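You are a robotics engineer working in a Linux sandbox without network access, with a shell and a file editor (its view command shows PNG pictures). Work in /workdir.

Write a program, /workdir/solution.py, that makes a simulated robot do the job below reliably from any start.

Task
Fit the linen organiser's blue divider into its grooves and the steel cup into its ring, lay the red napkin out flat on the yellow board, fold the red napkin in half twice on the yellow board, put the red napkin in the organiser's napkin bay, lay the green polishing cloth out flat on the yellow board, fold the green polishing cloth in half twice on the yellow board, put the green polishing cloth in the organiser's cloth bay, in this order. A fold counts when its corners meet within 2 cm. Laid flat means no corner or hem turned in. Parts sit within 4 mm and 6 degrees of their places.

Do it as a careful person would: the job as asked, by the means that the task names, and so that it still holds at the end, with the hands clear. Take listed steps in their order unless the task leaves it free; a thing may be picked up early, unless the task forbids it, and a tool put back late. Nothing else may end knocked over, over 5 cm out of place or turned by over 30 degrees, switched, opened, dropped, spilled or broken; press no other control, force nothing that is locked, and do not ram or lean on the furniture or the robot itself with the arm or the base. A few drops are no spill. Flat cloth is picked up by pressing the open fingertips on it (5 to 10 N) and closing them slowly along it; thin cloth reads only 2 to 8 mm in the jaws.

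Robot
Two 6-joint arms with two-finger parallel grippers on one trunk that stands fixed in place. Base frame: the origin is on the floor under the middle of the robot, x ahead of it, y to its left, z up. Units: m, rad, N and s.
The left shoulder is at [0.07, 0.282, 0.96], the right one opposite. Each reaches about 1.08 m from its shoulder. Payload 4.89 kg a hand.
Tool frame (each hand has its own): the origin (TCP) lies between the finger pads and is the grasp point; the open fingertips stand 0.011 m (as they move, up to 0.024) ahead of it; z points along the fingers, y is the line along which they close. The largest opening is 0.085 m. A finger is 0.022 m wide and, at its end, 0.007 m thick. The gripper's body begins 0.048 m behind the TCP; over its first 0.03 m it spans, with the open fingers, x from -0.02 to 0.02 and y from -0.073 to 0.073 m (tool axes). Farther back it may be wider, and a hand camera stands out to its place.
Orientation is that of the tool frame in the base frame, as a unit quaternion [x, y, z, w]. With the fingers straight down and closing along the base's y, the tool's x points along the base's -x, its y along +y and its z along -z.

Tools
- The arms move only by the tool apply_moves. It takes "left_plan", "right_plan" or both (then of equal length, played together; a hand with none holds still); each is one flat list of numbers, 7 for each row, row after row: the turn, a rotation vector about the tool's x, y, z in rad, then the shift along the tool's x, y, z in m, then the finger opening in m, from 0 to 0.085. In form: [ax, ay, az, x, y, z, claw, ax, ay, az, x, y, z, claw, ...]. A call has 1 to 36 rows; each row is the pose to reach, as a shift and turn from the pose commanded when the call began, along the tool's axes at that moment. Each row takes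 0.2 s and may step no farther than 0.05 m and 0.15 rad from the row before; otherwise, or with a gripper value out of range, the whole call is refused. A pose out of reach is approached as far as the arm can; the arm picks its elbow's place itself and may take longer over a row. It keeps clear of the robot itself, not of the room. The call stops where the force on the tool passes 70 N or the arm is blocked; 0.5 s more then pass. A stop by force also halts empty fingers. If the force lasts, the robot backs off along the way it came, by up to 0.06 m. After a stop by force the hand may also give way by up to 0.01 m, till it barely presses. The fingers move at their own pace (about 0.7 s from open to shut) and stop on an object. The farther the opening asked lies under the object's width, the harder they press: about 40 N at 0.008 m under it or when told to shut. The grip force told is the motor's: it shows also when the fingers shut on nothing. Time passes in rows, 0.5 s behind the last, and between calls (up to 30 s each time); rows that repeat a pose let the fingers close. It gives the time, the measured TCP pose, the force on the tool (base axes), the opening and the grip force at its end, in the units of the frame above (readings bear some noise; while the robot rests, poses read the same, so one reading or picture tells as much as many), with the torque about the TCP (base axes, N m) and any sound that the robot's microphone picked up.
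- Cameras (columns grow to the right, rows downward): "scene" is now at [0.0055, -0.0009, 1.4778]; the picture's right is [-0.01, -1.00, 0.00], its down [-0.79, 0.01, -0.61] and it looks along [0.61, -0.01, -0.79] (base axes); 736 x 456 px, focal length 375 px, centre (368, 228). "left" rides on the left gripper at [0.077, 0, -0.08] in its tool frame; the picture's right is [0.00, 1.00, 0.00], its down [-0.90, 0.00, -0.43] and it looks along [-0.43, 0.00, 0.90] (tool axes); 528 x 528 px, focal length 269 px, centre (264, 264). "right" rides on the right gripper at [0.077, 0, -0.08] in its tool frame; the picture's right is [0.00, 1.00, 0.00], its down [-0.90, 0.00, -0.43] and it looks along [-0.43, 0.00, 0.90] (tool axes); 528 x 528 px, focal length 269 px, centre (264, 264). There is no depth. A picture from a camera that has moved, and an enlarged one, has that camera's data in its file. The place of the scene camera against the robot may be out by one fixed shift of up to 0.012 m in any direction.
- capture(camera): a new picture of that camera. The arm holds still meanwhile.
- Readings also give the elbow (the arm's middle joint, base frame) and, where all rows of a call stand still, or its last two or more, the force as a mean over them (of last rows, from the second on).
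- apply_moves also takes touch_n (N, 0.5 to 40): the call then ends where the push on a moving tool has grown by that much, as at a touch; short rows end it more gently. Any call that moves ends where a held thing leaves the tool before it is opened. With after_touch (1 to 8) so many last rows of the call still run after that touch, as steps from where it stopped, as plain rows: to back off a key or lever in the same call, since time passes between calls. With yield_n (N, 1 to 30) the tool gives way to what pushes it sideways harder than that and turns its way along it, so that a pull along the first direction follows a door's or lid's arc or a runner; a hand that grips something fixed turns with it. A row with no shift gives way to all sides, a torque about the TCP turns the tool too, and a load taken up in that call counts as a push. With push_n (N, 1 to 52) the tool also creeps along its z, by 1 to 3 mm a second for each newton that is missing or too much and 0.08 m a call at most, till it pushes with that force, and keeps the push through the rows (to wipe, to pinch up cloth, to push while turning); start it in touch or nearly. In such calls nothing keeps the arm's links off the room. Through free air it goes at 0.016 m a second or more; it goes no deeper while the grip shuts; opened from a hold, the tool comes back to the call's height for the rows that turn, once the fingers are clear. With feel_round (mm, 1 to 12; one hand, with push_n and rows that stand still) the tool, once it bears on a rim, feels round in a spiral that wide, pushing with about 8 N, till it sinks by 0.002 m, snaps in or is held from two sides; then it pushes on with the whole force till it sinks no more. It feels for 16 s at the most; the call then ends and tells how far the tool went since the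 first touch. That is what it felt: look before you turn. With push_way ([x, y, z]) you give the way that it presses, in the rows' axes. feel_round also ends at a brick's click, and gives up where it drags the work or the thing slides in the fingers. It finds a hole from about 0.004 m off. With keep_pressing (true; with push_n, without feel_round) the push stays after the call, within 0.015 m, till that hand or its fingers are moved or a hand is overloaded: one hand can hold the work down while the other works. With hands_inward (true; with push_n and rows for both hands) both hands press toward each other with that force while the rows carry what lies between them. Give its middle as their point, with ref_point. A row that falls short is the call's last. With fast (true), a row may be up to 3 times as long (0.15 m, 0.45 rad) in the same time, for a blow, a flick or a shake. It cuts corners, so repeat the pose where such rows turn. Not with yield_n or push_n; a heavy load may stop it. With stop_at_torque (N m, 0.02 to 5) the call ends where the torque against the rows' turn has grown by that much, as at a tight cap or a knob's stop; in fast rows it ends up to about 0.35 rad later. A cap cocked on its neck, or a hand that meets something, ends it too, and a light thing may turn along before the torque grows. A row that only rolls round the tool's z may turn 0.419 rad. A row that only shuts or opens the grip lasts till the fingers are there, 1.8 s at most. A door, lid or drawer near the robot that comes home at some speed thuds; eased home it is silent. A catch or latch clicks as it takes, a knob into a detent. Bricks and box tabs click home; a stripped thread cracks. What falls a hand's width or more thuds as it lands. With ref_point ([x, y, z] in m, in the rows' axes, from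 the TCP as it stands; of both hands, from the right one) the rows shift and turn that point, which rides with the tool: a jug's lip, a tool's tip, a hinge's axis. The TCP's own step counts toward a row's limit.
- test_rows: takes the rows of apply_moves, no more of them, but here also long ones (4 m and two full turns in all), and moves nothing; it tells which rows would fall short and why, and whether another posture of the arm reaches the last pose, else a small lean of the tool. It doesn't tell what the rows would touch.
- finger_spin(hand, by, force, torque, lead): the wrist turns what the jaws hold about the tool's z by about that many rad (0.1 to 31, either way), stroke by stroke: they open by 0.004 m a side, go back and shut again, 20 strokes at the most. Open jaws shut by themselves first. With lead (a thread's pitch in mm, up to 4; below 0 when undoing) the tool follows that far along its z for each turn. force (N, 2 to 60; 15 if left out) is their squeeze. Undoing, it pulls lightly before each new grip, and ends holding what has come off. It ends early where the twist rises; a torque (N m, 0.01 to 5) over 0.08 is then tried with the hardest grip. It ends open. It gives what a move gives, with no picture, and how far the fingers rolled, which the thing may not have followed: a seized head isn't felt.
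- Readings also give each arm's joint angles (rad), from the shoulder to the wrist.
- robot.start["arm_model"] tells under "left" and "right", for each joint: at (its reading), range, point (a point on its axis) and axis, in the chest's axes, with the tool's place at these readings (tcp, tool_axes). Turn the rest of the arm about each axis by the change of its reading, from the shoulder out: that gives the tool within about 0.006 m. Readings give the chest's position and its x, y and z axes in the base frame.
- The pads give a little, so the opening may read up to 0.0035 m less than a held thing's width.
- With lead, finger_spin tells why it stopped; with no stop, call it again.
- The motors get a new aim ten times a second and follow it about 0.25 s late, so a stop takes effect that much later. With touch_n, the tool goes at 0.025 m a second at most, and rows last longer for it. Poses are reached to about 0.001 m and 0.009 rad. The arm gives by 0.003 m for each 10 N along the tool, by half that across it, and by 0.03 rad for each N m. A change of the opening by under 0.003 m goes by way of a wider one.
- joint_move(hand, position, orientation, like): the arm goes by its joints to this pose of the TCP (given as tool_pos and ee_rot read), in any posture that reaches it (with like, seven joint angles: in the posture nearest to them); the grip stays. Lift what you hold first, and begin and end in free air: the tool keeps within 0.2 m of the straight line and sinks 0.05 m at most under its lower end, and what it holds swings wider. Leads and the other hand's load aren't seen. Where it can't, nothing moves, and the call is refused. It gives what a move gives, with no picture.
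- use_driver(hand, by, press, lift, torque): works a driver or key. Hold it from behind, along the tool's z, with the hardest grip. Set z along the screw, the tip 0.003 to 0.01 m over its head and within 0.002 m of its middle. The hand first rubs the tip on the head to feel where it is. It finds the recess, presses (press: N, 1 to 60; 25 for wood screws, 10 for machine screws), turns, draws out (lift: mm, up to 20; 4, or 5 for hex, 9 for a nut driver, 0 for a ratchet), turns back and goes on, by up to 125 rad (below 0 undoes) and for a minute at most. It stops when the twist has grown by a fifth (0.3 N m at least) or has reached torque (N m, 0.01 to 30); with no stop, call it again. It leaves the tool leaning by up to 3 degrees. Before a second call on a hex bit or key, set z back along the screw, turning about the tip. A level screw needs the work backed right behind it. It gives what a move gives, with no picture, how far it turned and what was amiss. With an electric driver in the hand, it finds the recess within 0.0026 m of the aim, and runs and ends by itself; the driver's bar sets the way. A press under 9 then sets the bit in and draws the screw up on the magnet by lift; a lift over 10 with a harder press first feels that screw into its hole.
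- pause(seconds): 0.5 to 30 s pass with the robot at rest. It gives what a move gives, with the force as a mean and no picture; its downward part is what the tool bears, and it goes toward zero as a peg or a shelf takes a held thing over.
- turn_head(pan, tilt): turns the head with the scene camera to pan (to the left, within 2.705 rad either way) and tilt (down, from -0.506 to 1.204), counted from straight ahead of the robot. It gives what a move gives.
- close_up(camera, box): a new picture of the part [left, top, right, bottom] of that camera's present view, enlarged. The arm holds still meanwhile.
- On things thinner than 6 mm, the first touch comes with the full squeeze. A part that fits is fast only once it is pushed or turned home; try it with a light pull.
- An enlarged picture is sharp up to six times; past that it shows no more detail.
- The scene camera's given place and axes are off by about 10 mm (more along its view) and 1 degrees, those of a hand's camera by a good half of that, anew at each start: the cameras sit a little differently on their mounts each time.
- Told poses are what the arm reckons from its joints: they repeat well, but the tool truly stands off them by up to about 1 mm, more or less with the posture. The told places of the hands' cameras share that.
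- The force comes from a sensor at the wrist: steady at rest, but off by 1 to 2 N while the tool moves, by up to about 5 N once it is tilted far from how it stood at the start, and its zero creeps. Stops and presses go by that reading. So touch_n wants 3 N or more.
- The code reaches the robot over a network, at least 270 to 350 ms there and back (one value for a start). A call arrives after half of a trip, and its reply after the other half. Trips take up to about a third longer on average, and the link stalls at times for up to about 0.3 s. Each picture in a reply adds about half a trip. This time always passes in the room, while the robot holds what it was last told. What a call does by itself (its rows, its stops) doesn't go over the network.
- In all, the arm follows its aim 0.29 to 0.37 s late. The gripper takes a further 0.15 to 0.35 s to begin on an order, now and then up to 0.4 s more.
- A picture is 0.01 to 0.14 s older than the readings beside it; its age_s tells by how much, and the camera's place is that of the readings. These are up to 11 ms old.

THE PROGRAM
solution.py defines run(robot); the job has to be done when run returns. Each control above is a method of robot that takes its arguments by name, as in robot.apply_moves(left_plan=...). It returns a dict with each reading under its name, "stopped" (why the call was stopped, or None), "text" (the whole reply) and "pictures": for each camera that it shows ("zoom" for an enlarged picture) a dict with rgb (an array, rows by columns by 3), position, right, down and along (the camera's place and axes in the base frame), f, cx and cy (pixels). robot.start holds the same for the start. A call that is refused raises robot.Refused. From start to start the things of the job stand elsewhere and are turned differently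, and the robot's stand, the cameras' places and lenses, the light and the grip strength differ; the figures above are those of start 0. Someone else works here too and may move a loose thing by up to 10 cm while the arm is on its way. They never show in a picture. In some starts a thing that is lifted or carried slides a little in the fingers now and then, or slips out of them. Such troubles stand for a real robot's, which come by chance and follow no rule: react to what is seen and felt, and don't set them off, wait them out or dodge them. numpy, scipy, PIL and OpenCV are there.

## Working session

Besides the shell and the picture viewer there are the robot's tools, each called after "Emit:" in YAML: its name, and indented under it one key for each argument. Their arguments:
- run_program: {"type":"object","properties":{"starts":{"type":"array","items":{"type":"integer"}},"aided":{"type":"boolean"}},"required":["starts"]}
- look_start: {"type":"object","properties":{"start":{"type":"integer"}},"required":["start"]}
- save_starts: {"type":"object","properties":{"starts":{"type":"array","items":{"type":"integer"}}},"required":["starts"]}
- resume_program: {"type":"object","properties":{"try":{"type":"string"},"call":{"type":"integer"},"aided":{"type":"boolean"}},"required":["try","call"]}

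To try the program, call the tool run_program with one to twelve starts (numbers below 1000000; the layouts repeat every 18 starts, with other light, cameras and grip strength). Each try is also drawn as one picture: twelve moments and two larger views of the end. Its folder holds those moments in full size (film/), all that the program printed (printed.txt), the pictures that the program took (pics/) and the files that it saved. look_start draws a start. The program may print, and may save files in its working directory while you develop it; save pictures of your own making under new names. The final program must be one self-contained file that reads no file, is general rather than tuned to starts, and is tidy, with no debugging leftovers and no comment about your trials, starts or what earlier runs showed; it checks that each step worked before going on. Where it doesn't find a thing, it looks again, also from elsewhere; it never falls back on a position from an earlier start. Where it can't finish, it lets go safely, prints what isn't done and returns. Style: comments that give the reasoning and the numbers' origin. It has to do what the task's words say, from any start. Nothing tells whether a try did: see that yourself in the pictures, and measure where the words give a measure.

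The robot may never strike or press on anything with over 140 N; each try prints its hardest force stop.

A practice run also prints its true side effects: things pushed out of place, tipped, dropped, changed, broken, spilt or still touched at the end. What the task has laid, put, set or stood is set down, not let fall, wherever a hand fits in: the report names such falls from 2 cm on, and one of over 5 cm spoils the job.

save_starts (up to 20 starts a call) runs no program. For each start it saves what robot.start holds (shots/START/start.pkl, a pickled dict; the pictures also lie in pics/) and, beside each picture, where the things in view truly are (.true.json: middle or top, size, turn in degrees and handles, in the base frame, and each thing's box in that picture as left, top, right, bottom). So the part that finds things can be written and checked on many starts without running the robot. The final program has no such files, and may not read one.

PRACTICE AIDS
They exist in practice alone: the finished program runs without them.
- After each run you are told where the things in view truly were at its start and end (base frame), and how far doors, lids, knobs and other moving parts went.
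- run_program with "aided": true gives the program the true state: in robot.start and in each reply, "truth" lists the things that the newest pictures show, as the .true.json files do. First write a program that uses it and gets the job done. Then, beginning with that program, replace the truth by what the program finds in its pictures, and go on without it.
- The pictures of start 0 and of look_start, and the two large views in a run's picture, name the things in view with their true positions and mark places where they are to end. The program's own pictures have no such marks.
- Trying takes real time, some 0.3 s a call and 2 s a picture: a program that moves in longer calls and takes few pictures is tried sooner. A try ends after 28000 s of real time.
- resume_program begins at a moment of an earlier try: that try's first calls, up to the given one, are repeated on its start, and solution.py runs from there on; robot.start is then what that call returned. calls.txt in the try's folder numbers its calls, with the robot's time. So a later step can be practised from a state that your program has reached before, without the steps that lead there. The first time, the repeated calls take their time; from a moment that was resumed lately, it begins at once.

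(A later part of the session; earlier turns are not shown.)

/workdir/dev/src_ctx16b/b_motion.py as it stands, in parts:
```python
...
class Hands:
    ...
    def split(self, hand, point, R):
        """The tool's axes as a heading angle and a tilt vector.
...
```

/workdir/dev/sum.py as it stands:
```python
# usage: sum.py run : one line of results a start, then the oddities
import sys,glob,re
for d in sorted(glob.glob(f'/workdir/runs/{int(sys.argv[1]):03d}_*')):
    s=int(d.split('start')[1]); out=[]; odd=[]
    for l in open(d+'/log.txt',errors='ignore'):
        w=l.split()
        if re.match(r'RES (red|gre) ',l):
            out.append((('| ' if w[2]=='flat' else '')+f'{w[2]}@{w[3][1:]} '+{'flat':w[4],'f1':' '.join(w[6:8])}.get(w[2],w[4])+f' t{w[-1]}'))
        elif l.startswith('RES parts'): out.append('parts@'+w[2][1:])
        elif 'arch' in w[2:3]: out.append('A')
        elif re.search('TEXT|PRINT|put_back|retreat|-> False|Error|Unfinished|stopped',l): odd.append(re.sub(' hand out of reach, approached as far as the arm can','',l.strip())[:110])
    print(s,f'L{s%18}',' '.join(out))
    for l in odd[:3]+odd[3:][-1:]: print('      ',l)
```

View /workdir/sheets/a294.png

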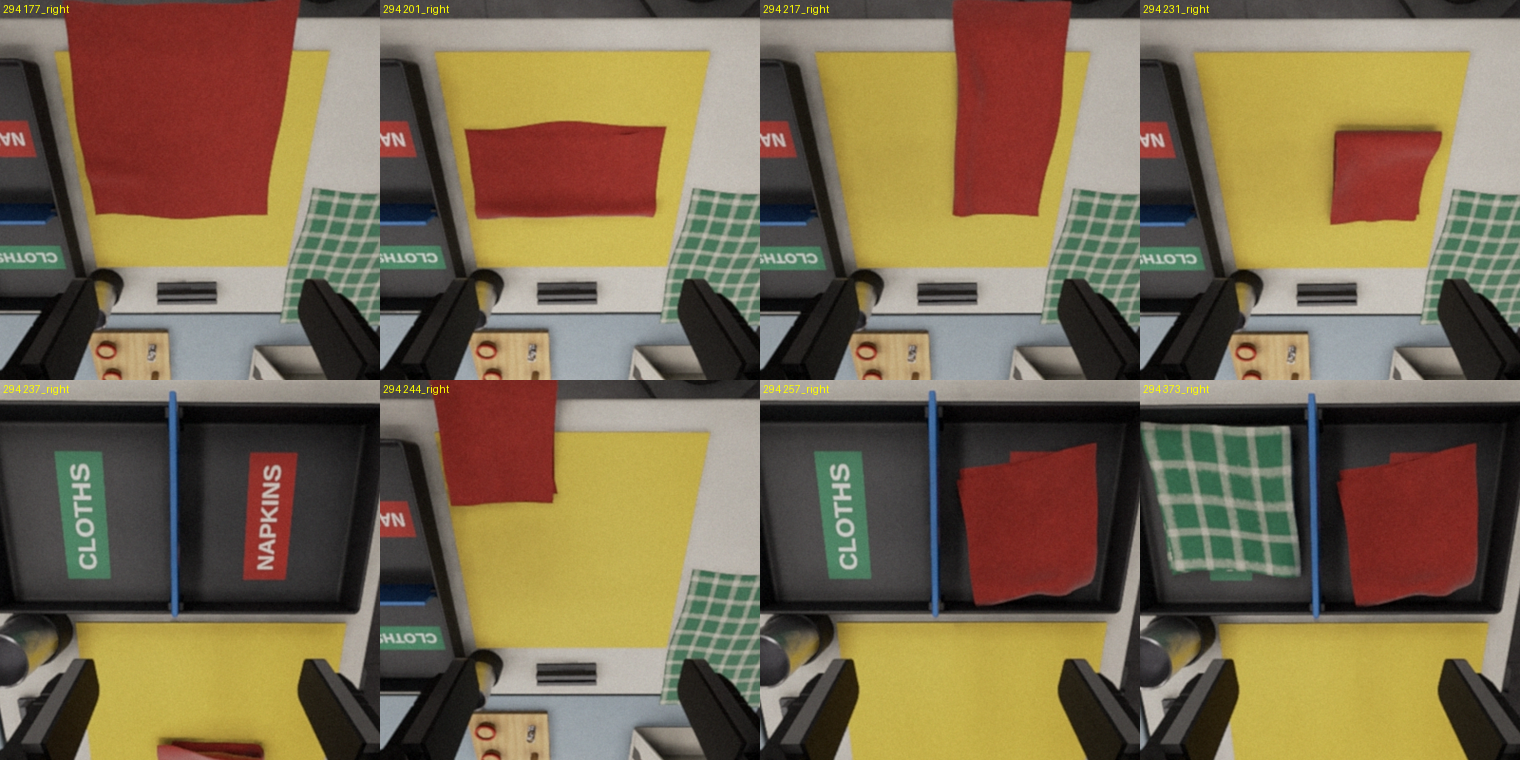

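View /workdir/sheets/a296.png

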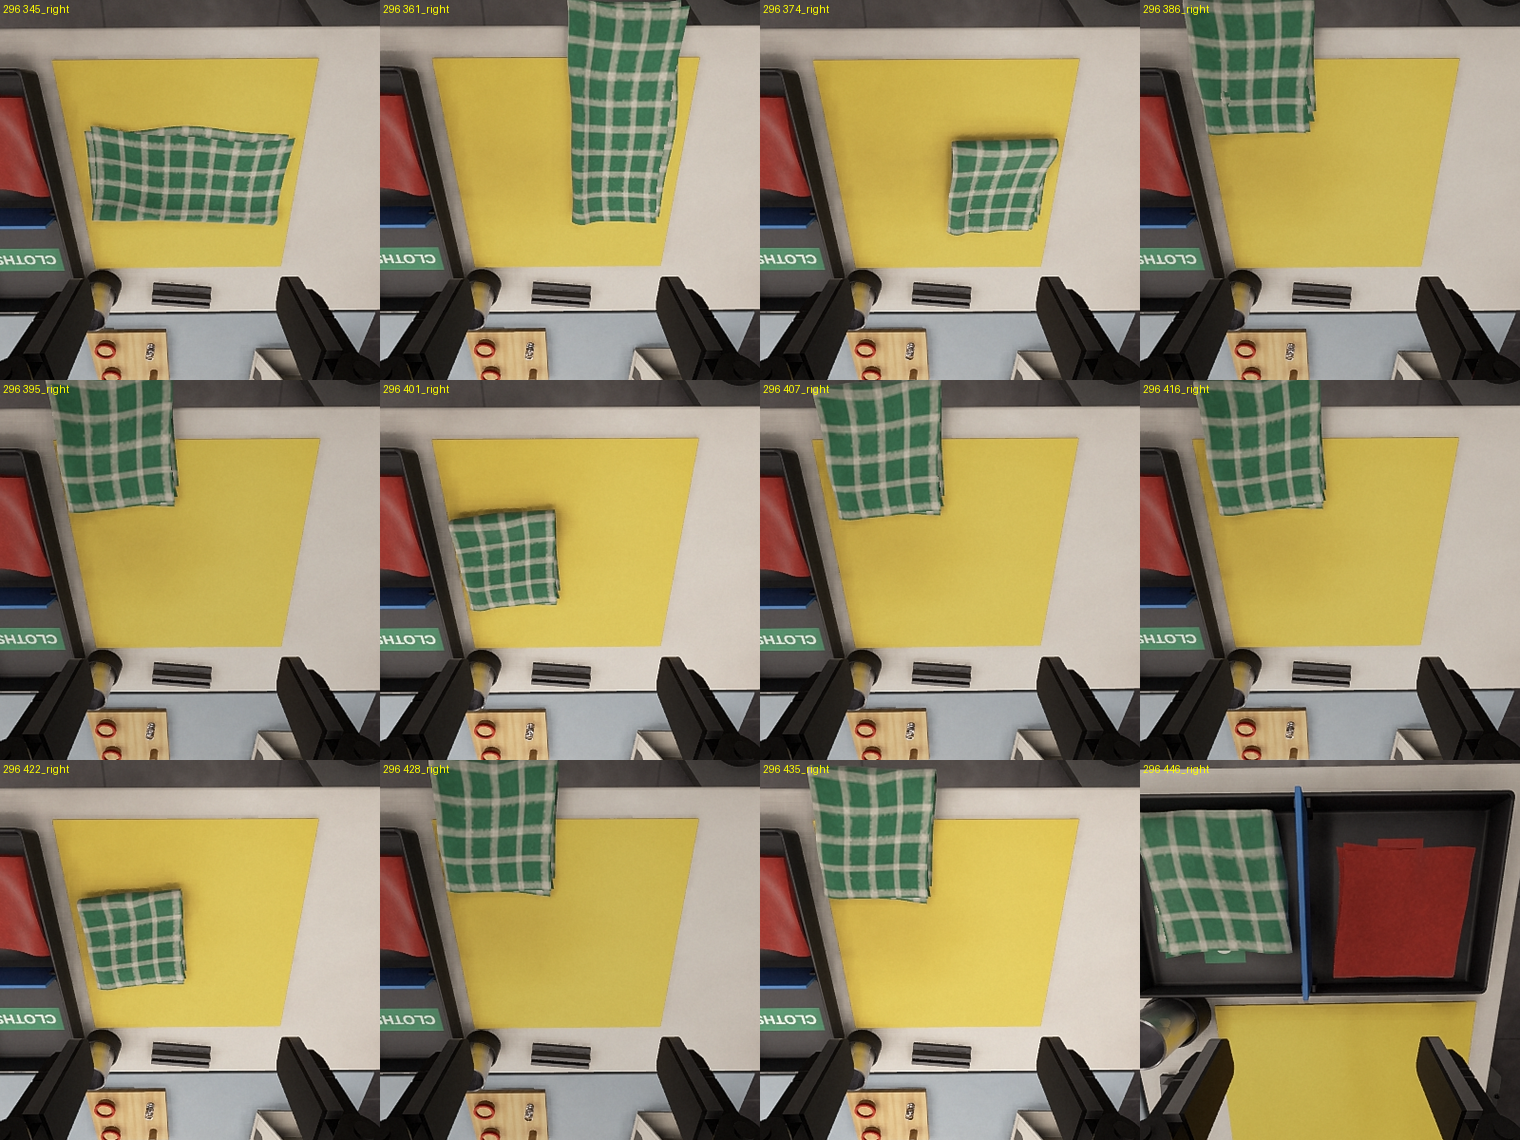

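```bash
cd /workdir; python3 dev/sum.py 096; cat dev/sg.py; python3 dev/sg.py 096; cat dev/x26.py dev/x27.py
```

```text
250 L16 parts@147 | flat@184 249 t4 f1@211 -1,-1 -4,2 t15 f2@238 8 t26 bay@262 16 t23 | flat@287 254 t7 f1@314 0,-1 -3,3 t17 f2@341 10 t25 bay@370 8 t25
       c48 TEXT stopped in row 1 (right hand): the held thing left the tool; the commanded pose is now the measured o
       c251 TEXT right: row 19 (row 19: the arm would meet the robot's body; short by 0.016 m and 0.0 rad)
       c253 TEXT right: row 9 (row 9: the arm would meet the robot's body; short by 0.008 m and 0.0 rad)
       c362 TEXT right: row 8 (row 8: the arm would meet the robot's body; short by 0.008 m and 0.0 rad)
251 L17 parts@125 | flat@158 248 t4 f1@185 0,-3 -1,1 t15 f2@212 7 t22 bay@236 13 t18 | flat@266 259 t4 f1@293 -1,-3 -3,-1 t16 f2@320 8 t25 bay@349 8 t24
252 L0 parts@144 | flat@177 247 t6 f1@204 -1,-2 1,4 t16 f2@231 9 t24 bay@255 13 t20 | flat@286 255 t8 f1@313 -1,-2 -4,4 t16 f2@340 12 t26 bay@369 9 t25
253 L1 parts@145 | flat@171 248 t3 f1@198 2,-4 -1,3 t15 f2@225 7 t21 bay@249 13 t17 | flat@280 255 t9 f1@307 0,-4 -5,2 t15 f2@334 15 t28 bay@389 9 t21
       c78 TEXT stopped in row 19 (left hand): the held thing left the tool; the commanded pose is now the measured o
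       937 c366 retreat green -> None
254 L2 parts@125 | flat@157 247 t3 f1@184 -2,2 -4,1 t16 f2@211 13 t26 bay@255 12 t19 | flat@280 256 t7 f1@307 0,-4 -2,4 t16 f2@334 9 t25 bay@363 8 t24
       590 c237 retreat red -> None
255 L3 parts@127 | flat@160 247 t6 f1@187 -1,-2 -3,1 t16 f2@214 10 t21 bay@238 14 t19 | flat@263 259 t2 f1@290 -1,-4 -2,-1 t15 f2@317 14 t26 bay@372 9 t20
       c294 TEXT stopped in row 2 (right hand): the held thing left the tool; the commanded pose is now the measured 
       921 c349 retreat green -> None
256 L4 parts@143 | flat@169 249 t3 f1@196 1,-6 0,0 t15 f2@223 7 t23 bay@247 12 t22 | flat@272 256 t6 f1@299 4,-7 -1,8 t17 f2@326 11 t24 bay@355 13 t23
       c47 TEXT stopped in row 1 (right hand): the held thing left the tool; the commanded pose is now the measured o
257 L5 parts@104 | flat@137 248 t6 f1@164 -1,-3 -2,2 t15 f2@191 9 t25 bay@215 14 t21 | flat@246 255 t8 f1@273 1,-4 -3,4 t16 f2@300 11 t26 bay@329 13 t24
       c38 TEXT left: row 11 (row 11: joint 3 at its end (1 is at the shoulder); short by 0.008 m and 0.0 rad)
258 L6 parts@127 | flat@160 249 t8 f1@187 -1,-1 -4,1 t15 f2@214 13 t24 bay@258 18 t32 | flat@283 256 t7 f1@310 3,-6 -2,2 t17 f2@337 8 t22 bay@366 8 t19
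       597 c240 retreat red -> None
259 L7 parts@125 | flat@158 246 t6 f1@185 -1,-1 -1,1 t16 f2@212 9 t25 bay@236 14 t22 | flat@261 255 t8 f1@288 -1,-4 -4,3 t16 f2@315 10 t26 bay@344 9 t24
       c38 TEXT left: row 12 (row 12: joint 3 at its end (1 is at the shoulder); short by 0.012 m and 0.0 rad)
       c86 TEXT left: row 3 (row 3: joint 3 at its end (1 is at the shoulder); short by 0.019 m and 0.0 rad)
260 L8 parts@123 | flat@160 248 t5 f1@187 -1,-3 -1,1 t15 f2@214 9 t24 bay@238 13 t20 | flat@275 247 t13 f1@302 -1,-10 -8,-9 t18 f2@329 16 t24 bay@384 13 t17
       924 c361 retreat green -> None
261 L9 parts@129 | flat@162 248 t6 f1@189 0,-3 -1,0 t15 f2@216 8 t22 bay@240 14 t22 | flat@264 256 t6 f1@291 -3,-3 -6,-6 t15 f2@318 10 t34 bay@347 11 t24
# usage: sg.py run... : gap of the stow scoop against the result
import sys,glob,re,numpy as np
rows=[]
for r in sys.argv[1:]:
  for d in sorted(glob.glob(f'/workdir/runs/{int(r):03d}_*')):
    on=False
    for l in open(d+'/log.txt',errors='ignore'):
        w=l.split()
        if re.match(r'RES (red|gre) f2',l):
            c=np.array([x.split(',') for x in w[5:9]],int); c=c[1:]-c[0]; on=True; out=[r,d[-3:],w[1],'f2',w[4],' '.join('%d,%d'%(x,y) for x,y in c),"t"+w[-1]]; gap=0
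        elif on and re.match(r'RES (red|gre) bay',l):
            on=False; rows.append((out[2],gap,' '.join(out),w[4]))
        elif on and len(w)>6 and w[1]=='scoop':
            gap=float(w[-1]) if w[-2]=='r' else 11
for c in ('red','gre'):
    for x in sorted(x for x in rows if x[0]==c): print(x[1],x[2],'->',x[3])
2.6 096 252 red f2 9 5,2 6,-5 5,-5 t24 -> 13
2.7 096 258 red f2 13 4,8 4,5 4,-5 t24 -> 18
2.9 096 250 red f2 8 4,-1 4,-6 4,-5 t26 -> 16
2.9 096 253 red f2 7 5,-1 4,-5 7,-2 t21 -> 13
2.9 096 256 red f2 7 3,0 3,-6 7,-2 t23 -> 12
3.6 096 254 red f2 13 4,8 4,4 0,-5 t26 -> 12
3.6 096 261 red f2 8 4,0 6,-4 5,-4 t22 -> 14
3.7 096 251 red f2 7 3,2 4,-2 5,-5 t22 -> 13
4.0 096 255 red f2 10 5,-3 6,-7 5,-5 t21 -> 14
4.0 096 259 red f2 9 5,4 8,-1 3,-3 t25 -> 14
4.0 096 260 red f2 9 2,3 5,-1 5,-5 t24 -> 13
4.3 096 257 red f2 9 6,-2 5,-6 6,-4 t25 -> 14
3.9 096 250 gre f2 10 9,5 8,2 3,-3 t25 -> 8
4.0 096 253 gre f2 15 11,10 10,7 7,-1 t28 -> 9
4.0 096 256 gre f2 11 10,4 6,-2 8,1 t24 -> 13
4.0 096 259 gre f2 10 9,4 7,2 5,-2 t26 -> 9
4.0 096 260 gre f2 16 -3,6 4,3 11,-1 t24 -> 13
4.1 096 258 gre f2 8 6,3 5,0 6,0 t22 -> 8
4.1 096 261 gre f2 10 4,3 9,3 3,-3 t34 -> 11
4.3 096 254 gre f2 9 8,3 6,-1 6,-2 t25 -> 8
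4.3 096 257 gre f2 11 11,2 8,-1 5,-2 t26 -> 13
4.4 096 251 gre f2 8 7,4 7,1 6,-4 t25 -> 8
4.5 096 255 gre f2 14 6,9 6,7 4,-4 t26 -> 9
5.0 096 252 gre f2 12 11,4 10,0 3,-4 t26 -> 9
# lay-down variants in each stow, with pictures
def offs(tag):
    t = D['truth'].get(NAME[0]); h = D['hands']; c = h.local(t['own_corners'])
    R = h.rot(RIGHT); w = unit(flat(R[:, 2])); A = np.array([np.cross(w, UP), w, UP])
    log('LAY', NAME[0][:3], tag, 'c%d' % D['n'], round(1000 * np.linalg.norm(c[:, None] - c, axis=2).max()), *['%d,%d' % tuple((A @ (x - c[3]) * 1000).round()[:2]) for x in c[:3]], 'end %d' % (1000 * w @ (c.mean(0) - h.pos(RIGHT))))
_lay_down = Cloths.lay_down
def lay_down(self, colour):
    y = _lay_down(self, colour); offs('0 wall'); return y
Cloths.lay_down = lay_down
_sc = Cloths.scoop
def scoop(self, hand, u, *a):
    r = _sc(self, hand, u, *a)
    if a: offs('- scoop')
    return r
Cloths.scoop = scoop
_stowed = Cloths.stowed
Cloths.stowed = lambda self, c, v: _stowed(self, c, v) or log('RES stowed -> False') or True
_do = Cloths.draw_out
def draw_out(self, *h, **k):
    tc('placed'); return _do(self, *h, **k)
Cloths.draw_out = draw_out
_grip = Hands.grip
def grip(self, claw, *h):
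    _grip(self, claw, *h)
    if claw == 0 and self.gap(h[0]) > .0045 and self.gap(h[0]) < .02 and 'red' in NAME[0] + 'red' and D['n'] > 100: log('     gap after grip', fmt(self.gap(h[0])))
Hands.grip = grip
```

```bash
cd /workdir; cat dev/hooks.py dev/dbg.py dev/t3.py dev/x28.py dev/x30.py; cat dev/mk.sh
```

```text
NAME = [RED_]
def tc(tag):
    t = D['truth'].get(NAME[0]); h = D['hands']
    if not t: return
    c = h.local(t['own_corners'])
    log(' ', 'c%d' % D['n'], tag, *['%d,%d,%d' % tuple((x * 1000).round()) for x in c], 'top %d' % round((t['top_z'] - h.origin[2]) * 1000), *['%s %.1f' % (k[0], h.gap(k) * 1000) for k in HANDS if h.gap(k) < .01])
def after(cls, *names):
    for name in names:
        f = getattr(cls, name)
        def w(*a, f=f, name=name, **k):
            r = f(*a, **k); tc(name); return r
        setattr(cls, name, w)
after(Cloths, 'slide', 'scoop', 'draw_out', 'sweep')
_co = corners_of
def corners_of(o, a):
    c = _co(o, a); log('     seen', *['%d,%d' % tuple((x[:2] * 1000).round()) for x in c]); return c
def result(tag):
    t = D['truth'].get(NAME[0]); h = D['hands']
    if not t: return
    c = h.local(t['own_corners']); d = lambda i, j: round(1000 * np.linalg.norm(c[i] - c[j]))
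    if tag == 'flat': r = min(d(i, (i + 1) % 4) for i in range(4)), min(d(0, 2), d(1, 3))
    elif tag == 'f1': r = d(0, 3), d(1, 2), ' '.join('%d,%d' % tuple(((c[i] - c[j])[:2] * 1000).round()) for i, j in ((0, 3), (1, 2)))
    else: r = max(d(i, j) for i in range(4) for j in range(4)), ' '.join('%d,%d' % tuple(((x - c.mean(0))[:2] * 1000).round()) for x in c)
    log('RES', NAME[0][:3], tag, 'c%d' % D['n'], *r, 'top', round((t['top_z'] - h.origin[2]) * 1000))
def results(name, tag):
    f = getattr(Cloths, name)
    def w(self, colour):
        NAME[0] = RED_ if colour == 'red' else GREEN_
        try: f(self, colour)
        finally: result(tag)
    setattr(Cloths, name, w)
STEPS = ('lay_out', 'fold_once', 'fold_again', 'stow')
for n_, t_ in zip(STEPS, ('flat', 'f1', 'f2', 'bay')): results(n_, t_)
def cloth_steps(cloths, colour, first=0):
    if first: cloths.look(colour)
    for n in STEPS[first:]: getattr(cloths, n)(colour)
def setup(robot):
    hands = Hands(robot); eyes = Eyes(hands); load_state(eyes); D['hands'] = hands
    for k in HANDS:
        if hands.gap(k) < .008: hands.claw[k] = 0.
    return hands, eyes, Cloths(hands, eyes)
_carry = Cloths.carry
def carry(self, *a, **k):
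    r = _carry(self, *a, **k)
    if r: log('RES carry stopped', r)
    if VERB: tc('carry')
    return r
Cloths.carry = carry; VERB = []
# ---- dev hooks
import os, re, pickle, functools, traceback, builtins
np.set_printoptions(precision=1, suppress=True, linewidth=200)
_log = open('log.txt', 'a'); D = {'truth': {}, 'n': 0, 'depth': 0}
def log(*a): _log.write(' '.join(str(x) for x in a) + '\n'); _log.flush()
def print(*a): log('PRINT', *a); builtins.print(*a)
def start_no(): return int(re.search(r'start(\d+)', os.getcwd()).group(1))
def next_variant():
    q = open('/workdir/dev/queue').read().split(); open('/workdir/dev/queue', 'w').write(' '.join(q[1:])); log('VARIANT', q[0]); return q[0]
def fmt(x):
    if isinstance(x, np.ndarray): return '[' + ','.join('%.1f' % (1000 * v) for v in x.ravel()) + ']' if x.size <= 12 and x.shape != (3, 3) else '.'
    if isinstance(x, (float, np.floating)): return '%.4g' % x
    if isinstance(x, (tuple, list)): return '(' + ' '.join(fmt(v) for v in x) + ')' if len(x) < 9 else '..'
    if isinstance(x, dict): return '{' + ' '.join(f'{k}:{fmt(v)}' for k, v in x.items()) + '}'
    if isinstance(x, (str, int, bool, np.bool_)) or x is None: return str(x)
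    return '.'
def trace(cls, *names):
    for name in names:
        f = getattr(cls, name) if cls else globals()[name]
        def w(*a, f=f, name=name, **k):
            r = f(*a, **k); log('%4.0f c%d' % (D['hands'].last['clock'], D['n']), name, *[s for s in map(fmt, a) if s != '.'], '->', fmt(r)); return r
        setattr(cls, name, w) if cls else globals().__setitem__(name, w)
_call = Hands.call
def call(self, control, **a):
    D['hands'] = self; rep = _call(self, control, **a); D['n'] += 1
    for t in rep.get('truth') or []: D['truth'][t['name']] = t
    for l in rep.get('text', '').split('\n'):
        if l and not l.startswith(('clock', 'left_', 'right_', 'chest', 'head pan', 'left joints allow', 'right joints allow')) and 'picture' not in l[:40] and l != 'taken' and 'stops so far' not in l and 'as much as' not in l and 'cx and cy' not in l: log('     c%d TEXT' % D['n'], l[:170])
    return rep
Hands.call = call
_snap = Eyes.snap
def snap(self, camera):
    v = _snap(self, camera); D['eyes'] = self
    pickle.dump((v.__dict__, dict(D['truth']), self.hands.origin, self.hands.axes), open('v%03d.pkl' % D['n'], 'wb')); return v
Eyes.snap = snap
def true(name):
    t = D['truth'].get(name); h = D['hands']
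    if t: log('     TRUE', name, fmt(h.local(t.get('centre') or t['top'])), 'yaw %.1f' % np.degrees(wrap(np.radians(t['yaw']) - bearing(h.axes[:, 0]), np.pi)), 'tilt', t.get('tilt'))
def save_state(eyes): pickle.dump((eyes.hands.origin, eyes.hands.axes, eyes.mounts, eyes.organiser, eyes.hands.offset, eyes.edge), open(f'/workdir/dev/state/{start_no()}.pkl', 'wb'))
def load_state(eyes): eyes.hands.origin, eyes.hands.axes, eyes.mounts, eyes.organiser, eyes.hands.offset, eyes.edge = (pickle.load(open(f'/workdir/dev/state/{start_no()}.pkl', 'rb')) + (eyes.hands.offset, -.177))[:6]
RED_, GREEN_ = 'red napkin', 'green polishing cloth'
def tcloth(name, tag=''):
    t = D['truth'].get(name); h = D['hands']
    if not t: return
    c = h.local(t['own_corners']); d = lambda i, j: round(1000 * np.linalg.norm(c[i] - c[j]))
    log('     TRUE', tag, name[:3], *['%d,%d,%d' % tuple((x * 1000).round()) for x in c], 'top', round((t['top_z'] - h.origin[2]) * 1000), 'open', t['lies_open'], '| 01,23:', d(0, 1), d(2, 3), '03,12:', d(0, 3), d(1, 2), '02,13:', d(0, 2), d(1, 3))
trace(Parts, 'put_back', 'free_cup', 'divider_seated', 'insert', 'raise_cup')
trace(Cloths, 'retreat', 'hop')
def then(cls, name, g):
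    f = getattr(cls, name)
    def w(self): f(self); g(self)
    setattr(cls, name, w)
then(Eyes, 'survey', lambda e: (save_state(e), log('RES edge', fmt(e.edge), fmt(e.hands.offset[LEFT]))))
then(Parts, 'fit_divider', lambda p: true('divider'))
then(Parts, 'fit_cup', lambda p: (true('straw cup'), save_state(p.eyes), log('RES parts c%d' % D['n'])))
_run = run
def run(robot):
    try: _run(robot)
    except Exception: log('RES', traceback.format_exc()[-500:])
_stow = Cloths.stow
def stow(self, colour):
    VERB.append(1)
    try: _stow(self, colour)
    finally: VERB.clear()
Cloths.stow = stow
# repeated green lay-downs with sideways strokes
_ld = Cloths.lay_down
VARS = {'A': (0, 0, 0), 'B': (-.015, .005, .01), 'C': (-.02, .015, .015), 'D': (.012, -.005, -.008)}
def lay(self, colour, var):
    hands, hang = self.hands, CLOTHS[colour] / 2 - self.BITE
    a, b, c = VARS[var]
    def goal(du, *x):
        p, R, _ = self.over_bay(colour, *x); return p + U * du, R, None
    for stance in ((.7, 0), (.9, 0), (1.1, 0), (1.1, -.2)):
        beyond = goal(a, .105, WALL + hang + .02, *stance)
        if hands.reaches(RIGHT, *beyond[:2]): break
    hands.go({RIGHT: [goal(0, -.02, .18, .7), beyond]}, step=.02, hold=2)
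    offs(var + ' hang')
    far = hands.pos(RIGHT)[1] - goal(0, 0, 0, 0)[0][1] - .002
    hands.go({RIGHT: [goal(a, far, WALL + hang - .015, *stance), goal(b, .03, WALL + .06, .7), goal(c, -.032, .042, .55)]}, step=.01, hold=1)
    t = D['truth'].get(NAME[0]); offs(var + ' laid top%d' % round((t['top_z'] - hands.origin[2]) * 1000))
def lay_down(self, colour):
    if colour == 'red': return _ld(self, colour)
    k = start_no() % 4
    for var in ('ABCDABCDABCD'[k:k + 7] + 'B'):
        lay(self, colour, var)
Cloths.lay_down = lay_down
# second fold: grip offset and smoothing, napkin only
OFF = .003
def fold_again(self, colour):
    size = CLOTHS[colour]
    corners = self.present(colour, -.066, -1)
    grip = min(corners[:2, 0].mean() + OFF, -.058)
    log('RES grip', fmt(grip - corners[:2, 0].mean()), fmt(corners[:2, 0]))
    near = self.outline[np.abs(self.outline[:, 1] + BOARD[1] - .009) < .005, 0].min()
    self.hands.park(RIGHT)
    if self.scoop(LEFT, grip):
        across, along = self.SECOND_AIM[colour]
        start = self.eyes.edge - .003
        end = corners[3, 1] - (start - corners[0, 1]) + along
        radius = (end - start) / 2
        self.carry({LEFT: U * grip}, [(start + radius * (1 - np.cos(angle)), .8 * radius * np.sin(angle), roll)
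                                      for angle, roll in np.linspace((.3, 1.), (2.6, -.9), 9)], .015)
        self.carry({LEFT: U * (grip + corners[3, 0] - near + across)}, [(end, .019, -.9)], .01, 1)
        self.draw_out(LEFT)
        shots(self, colour, 'f2')
def shots(self, colour, tag):
    self.look(colour); result(tag)
    D.setdefault('shots', []).append((tag, self.view))
    D['shots'].append((tag, self.eyes.look(RIGHT, (-.03, .16, .16), -V, .3)))
    from PIL import Image
    for i, (t, v) in enumerate(D['shots']):
        c = v.pixels(np.array([-.065, -.02, .01])); r = 75 if i % 2 == 0 else 120
        Image.fromarray(v.rgb).crop((int(c[0]) - r, int(c[1]) - r, int(c[0]) + r, int(c[1]) + r)).resize((300, 300), Image.LANCZOS).save('s%d.png' % i)

def pat(self, p, R, claw, force):
    self.alight(RIGHT, p, R, claw)
    self.hands.press(RIGHT, force, 6)
    log('     pat', fmt(self.hands.pos(RIGHT)), self.hands.force(RIGHT))
    self.rise(RIGHT)
def crease(self, var):
    c = self.corners; middle, angle = pose_of(c); T = spin(UP, angle)
    local = (self.outline - middle) @ T
    for du, claw in {'P': [(0, .02)], 'Q': [(.0425, OPEN), (.072, OPEN)]}[var]:
        v = local[np.abs(local[:, 0] - du) < .03, 1].max() - .008
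        pat(self, middle + T @ [du, v, 0], T @ heading(V), claw, 15)
    self.look('red'); result('f1')
def after_pat(self, var):
    o = self.outline; free = self.corners[3, 1]
    closed = np.median([o[np.abs(o[:, 1] - free + x) < .004, 0].max() for x in (.03, .05, .07)])
    pat(self, np.array([closed - .012, free - {'S': .1, 'R': .04}[var], 0]), heading(U), {'S': .015, 'R': .05}[var], 15)
    shots(self, 'red', 's' + var)
def run(robot):
    try:
        hands = Hands(robot); eyes = Eyes(hands); cloths = Cloths(hands, eyes)
        eyes.survey()
        cloths.lay_out('red'); cloths.fold_once('red')
        var = 'PQ'[start_no() % 2]; log('RES var', var)
        crease(cloths, var); fold_again(cloths, 'red')
        for var in 'SR': after_pat(cloths, var)
    except Exception: log('RES', traceback.format_exc()[-700:])
#!/bin/bash
cd /workdir/dev; cat src/[a-x]_*.py "$@" > ../solution.py; python3 -m py_compile ../solution.py && echo ok
```

```bash
cd /workdir; for s in 258 250 257; do echo == $s; awk '/RES red f2/,/RES red bay/' runs/096_start$s/log.txt | cut -c1-170; done; python3 - <<'E'
from PIL import Image, ImageDraw
import glob
fs=[sorted(glob.glob(d+'/pics/*_right.png'))[-1] for r in ('096','099') for d in sorted(glob.glob(f'/workdir/runs/{r}_start*'))]
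W=250
s=Image.new('RGB',(W*6,W*4))
for i,f in enumerate(fs):
    im=Image.open(f).convert('RGB').crop((250,50,470,300)).resize((W,W),Image.LANCZOS)
    ImageDraw.Draw(im).text((3,3),f.split('start')[1][:3]+' L%d'%(int(f.split('start')[1][:3])%18),fill=(255,255,0)); s.paste(im,((i%6)*W,(i//6)*W))
s.save('/workdir/sheets/redbay.png')
E
```

```text
== 258
RES red f2 c214 13 -3,-2 1,6 1,3 1,-7 top 24
  c224 slide 19,-80,2 22,-72,2 24,-77,7 22,-86,1 top 18
     seen 14,-199 146,-200 148,-69 22,-71
     gap after grip 0.0097
  c230 scoop 17,-84,2 19,-79,2 19,-84,6 21,-91,1 top 37 r 9.7
LAY red - scoop c230 11 -4,6 -1,11 -2,6 end 94
  c230 placed 17,-84,2 19,-79,2 19,-84,6 21,-91,1 top 37 r 9.7
  c232 draw_out 18,-84,2 20,-79,2 19,-84,6 21,-90,1 top 21
     seen 19,-200 147,-199 148,-70 18,-78
  c238 slide 19,52,2 22,58,2 22,51,6 24,46,1 top 20
     seen 21,-71 150,-63 145,66 20,60
 597 c240 retreat red -> None
  c244 slide 17,-74,2 19,-68,2 18,-75,6 20,-80,1 top 15
     seen 9,-197 138,-199 145,-70 19,-66
  c250 scoop 19,-82,1 20,-77,2 19,-86,4 23,-89,1 top 25 r 2.7
LAY red - scoop c250 12 -4,7 -3,11 -4,3 end 95
  c251 carry 13,-132,75 15,-129,75 17,-120,87 23,-135,77 top 197 r 2.4
LAY red 0 wall c253 18 -11,15 -5,18 -5,9 end 79
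RES red bay c258 18 5,6 8,-1 -4,0 -9,-5 top 32
== 250
RES red f2 c238 8 -3,3 1,2 1,-3 1,-2 top 26
  c248 slide 25,-68,2 29,-71,3 29,-75,5 28,-74,1 top 20
     seen 12,-195 143,-201 154,-76 24,-67
     c251 TEXT right hand out of reach, approached as far as the arm can: row 19 (row 19: the arm would meet the robot's body; short by 0.016 m and 0.0 rad)
     c253 TEXT right hand out of reach, approached as far as the arm can: row 9 (row 9: the arm would meet the robot's body; short by 0.008 m and 0.0 rad)
  c254 scoop 25,-68,2 29,-71,3 29,-76,4 28,-74,1 top 23 r 2.9
LAY red - scoop c254 10 -3,6 1,4 1,-2 end 101
  c255 carry 22,-119,74 26,-119,81 29,-115,89 27,-122,79 top 200 r 2.9
LAY red 0 wall c257 15 -2,15 4,12 4,7 end 82
RES red bay c262 16 7,4 5,-2 -4,-2 -8,1 top 23
== 257
RES red f2 c191 9 -4,3 2,1 1,-3 2,-1 top 25
  c201 slide 21,-69,2 25,-72,3 25,-76,6 25,-73,1 top 18
     seen 11,-195 141,-202 150,-74 21,-68
  c207 scoop 20,-71,2 24,-75,3 24,-82,6 24,-75,1 top 20 r 4.3
LAY red - scoop c207 13 -4,4 0,0 0,-7 end 102
  c208 carry 20,-121,73 24,-121,80 25,-113,88 25,-123,77 top 198 r 3.1
LAY red 0 wall c210 13 -4,12 2,9 3,3 end 84
RES red bay c215 14 7,4 3,-2 -5,-2 -5,0 top 21
```

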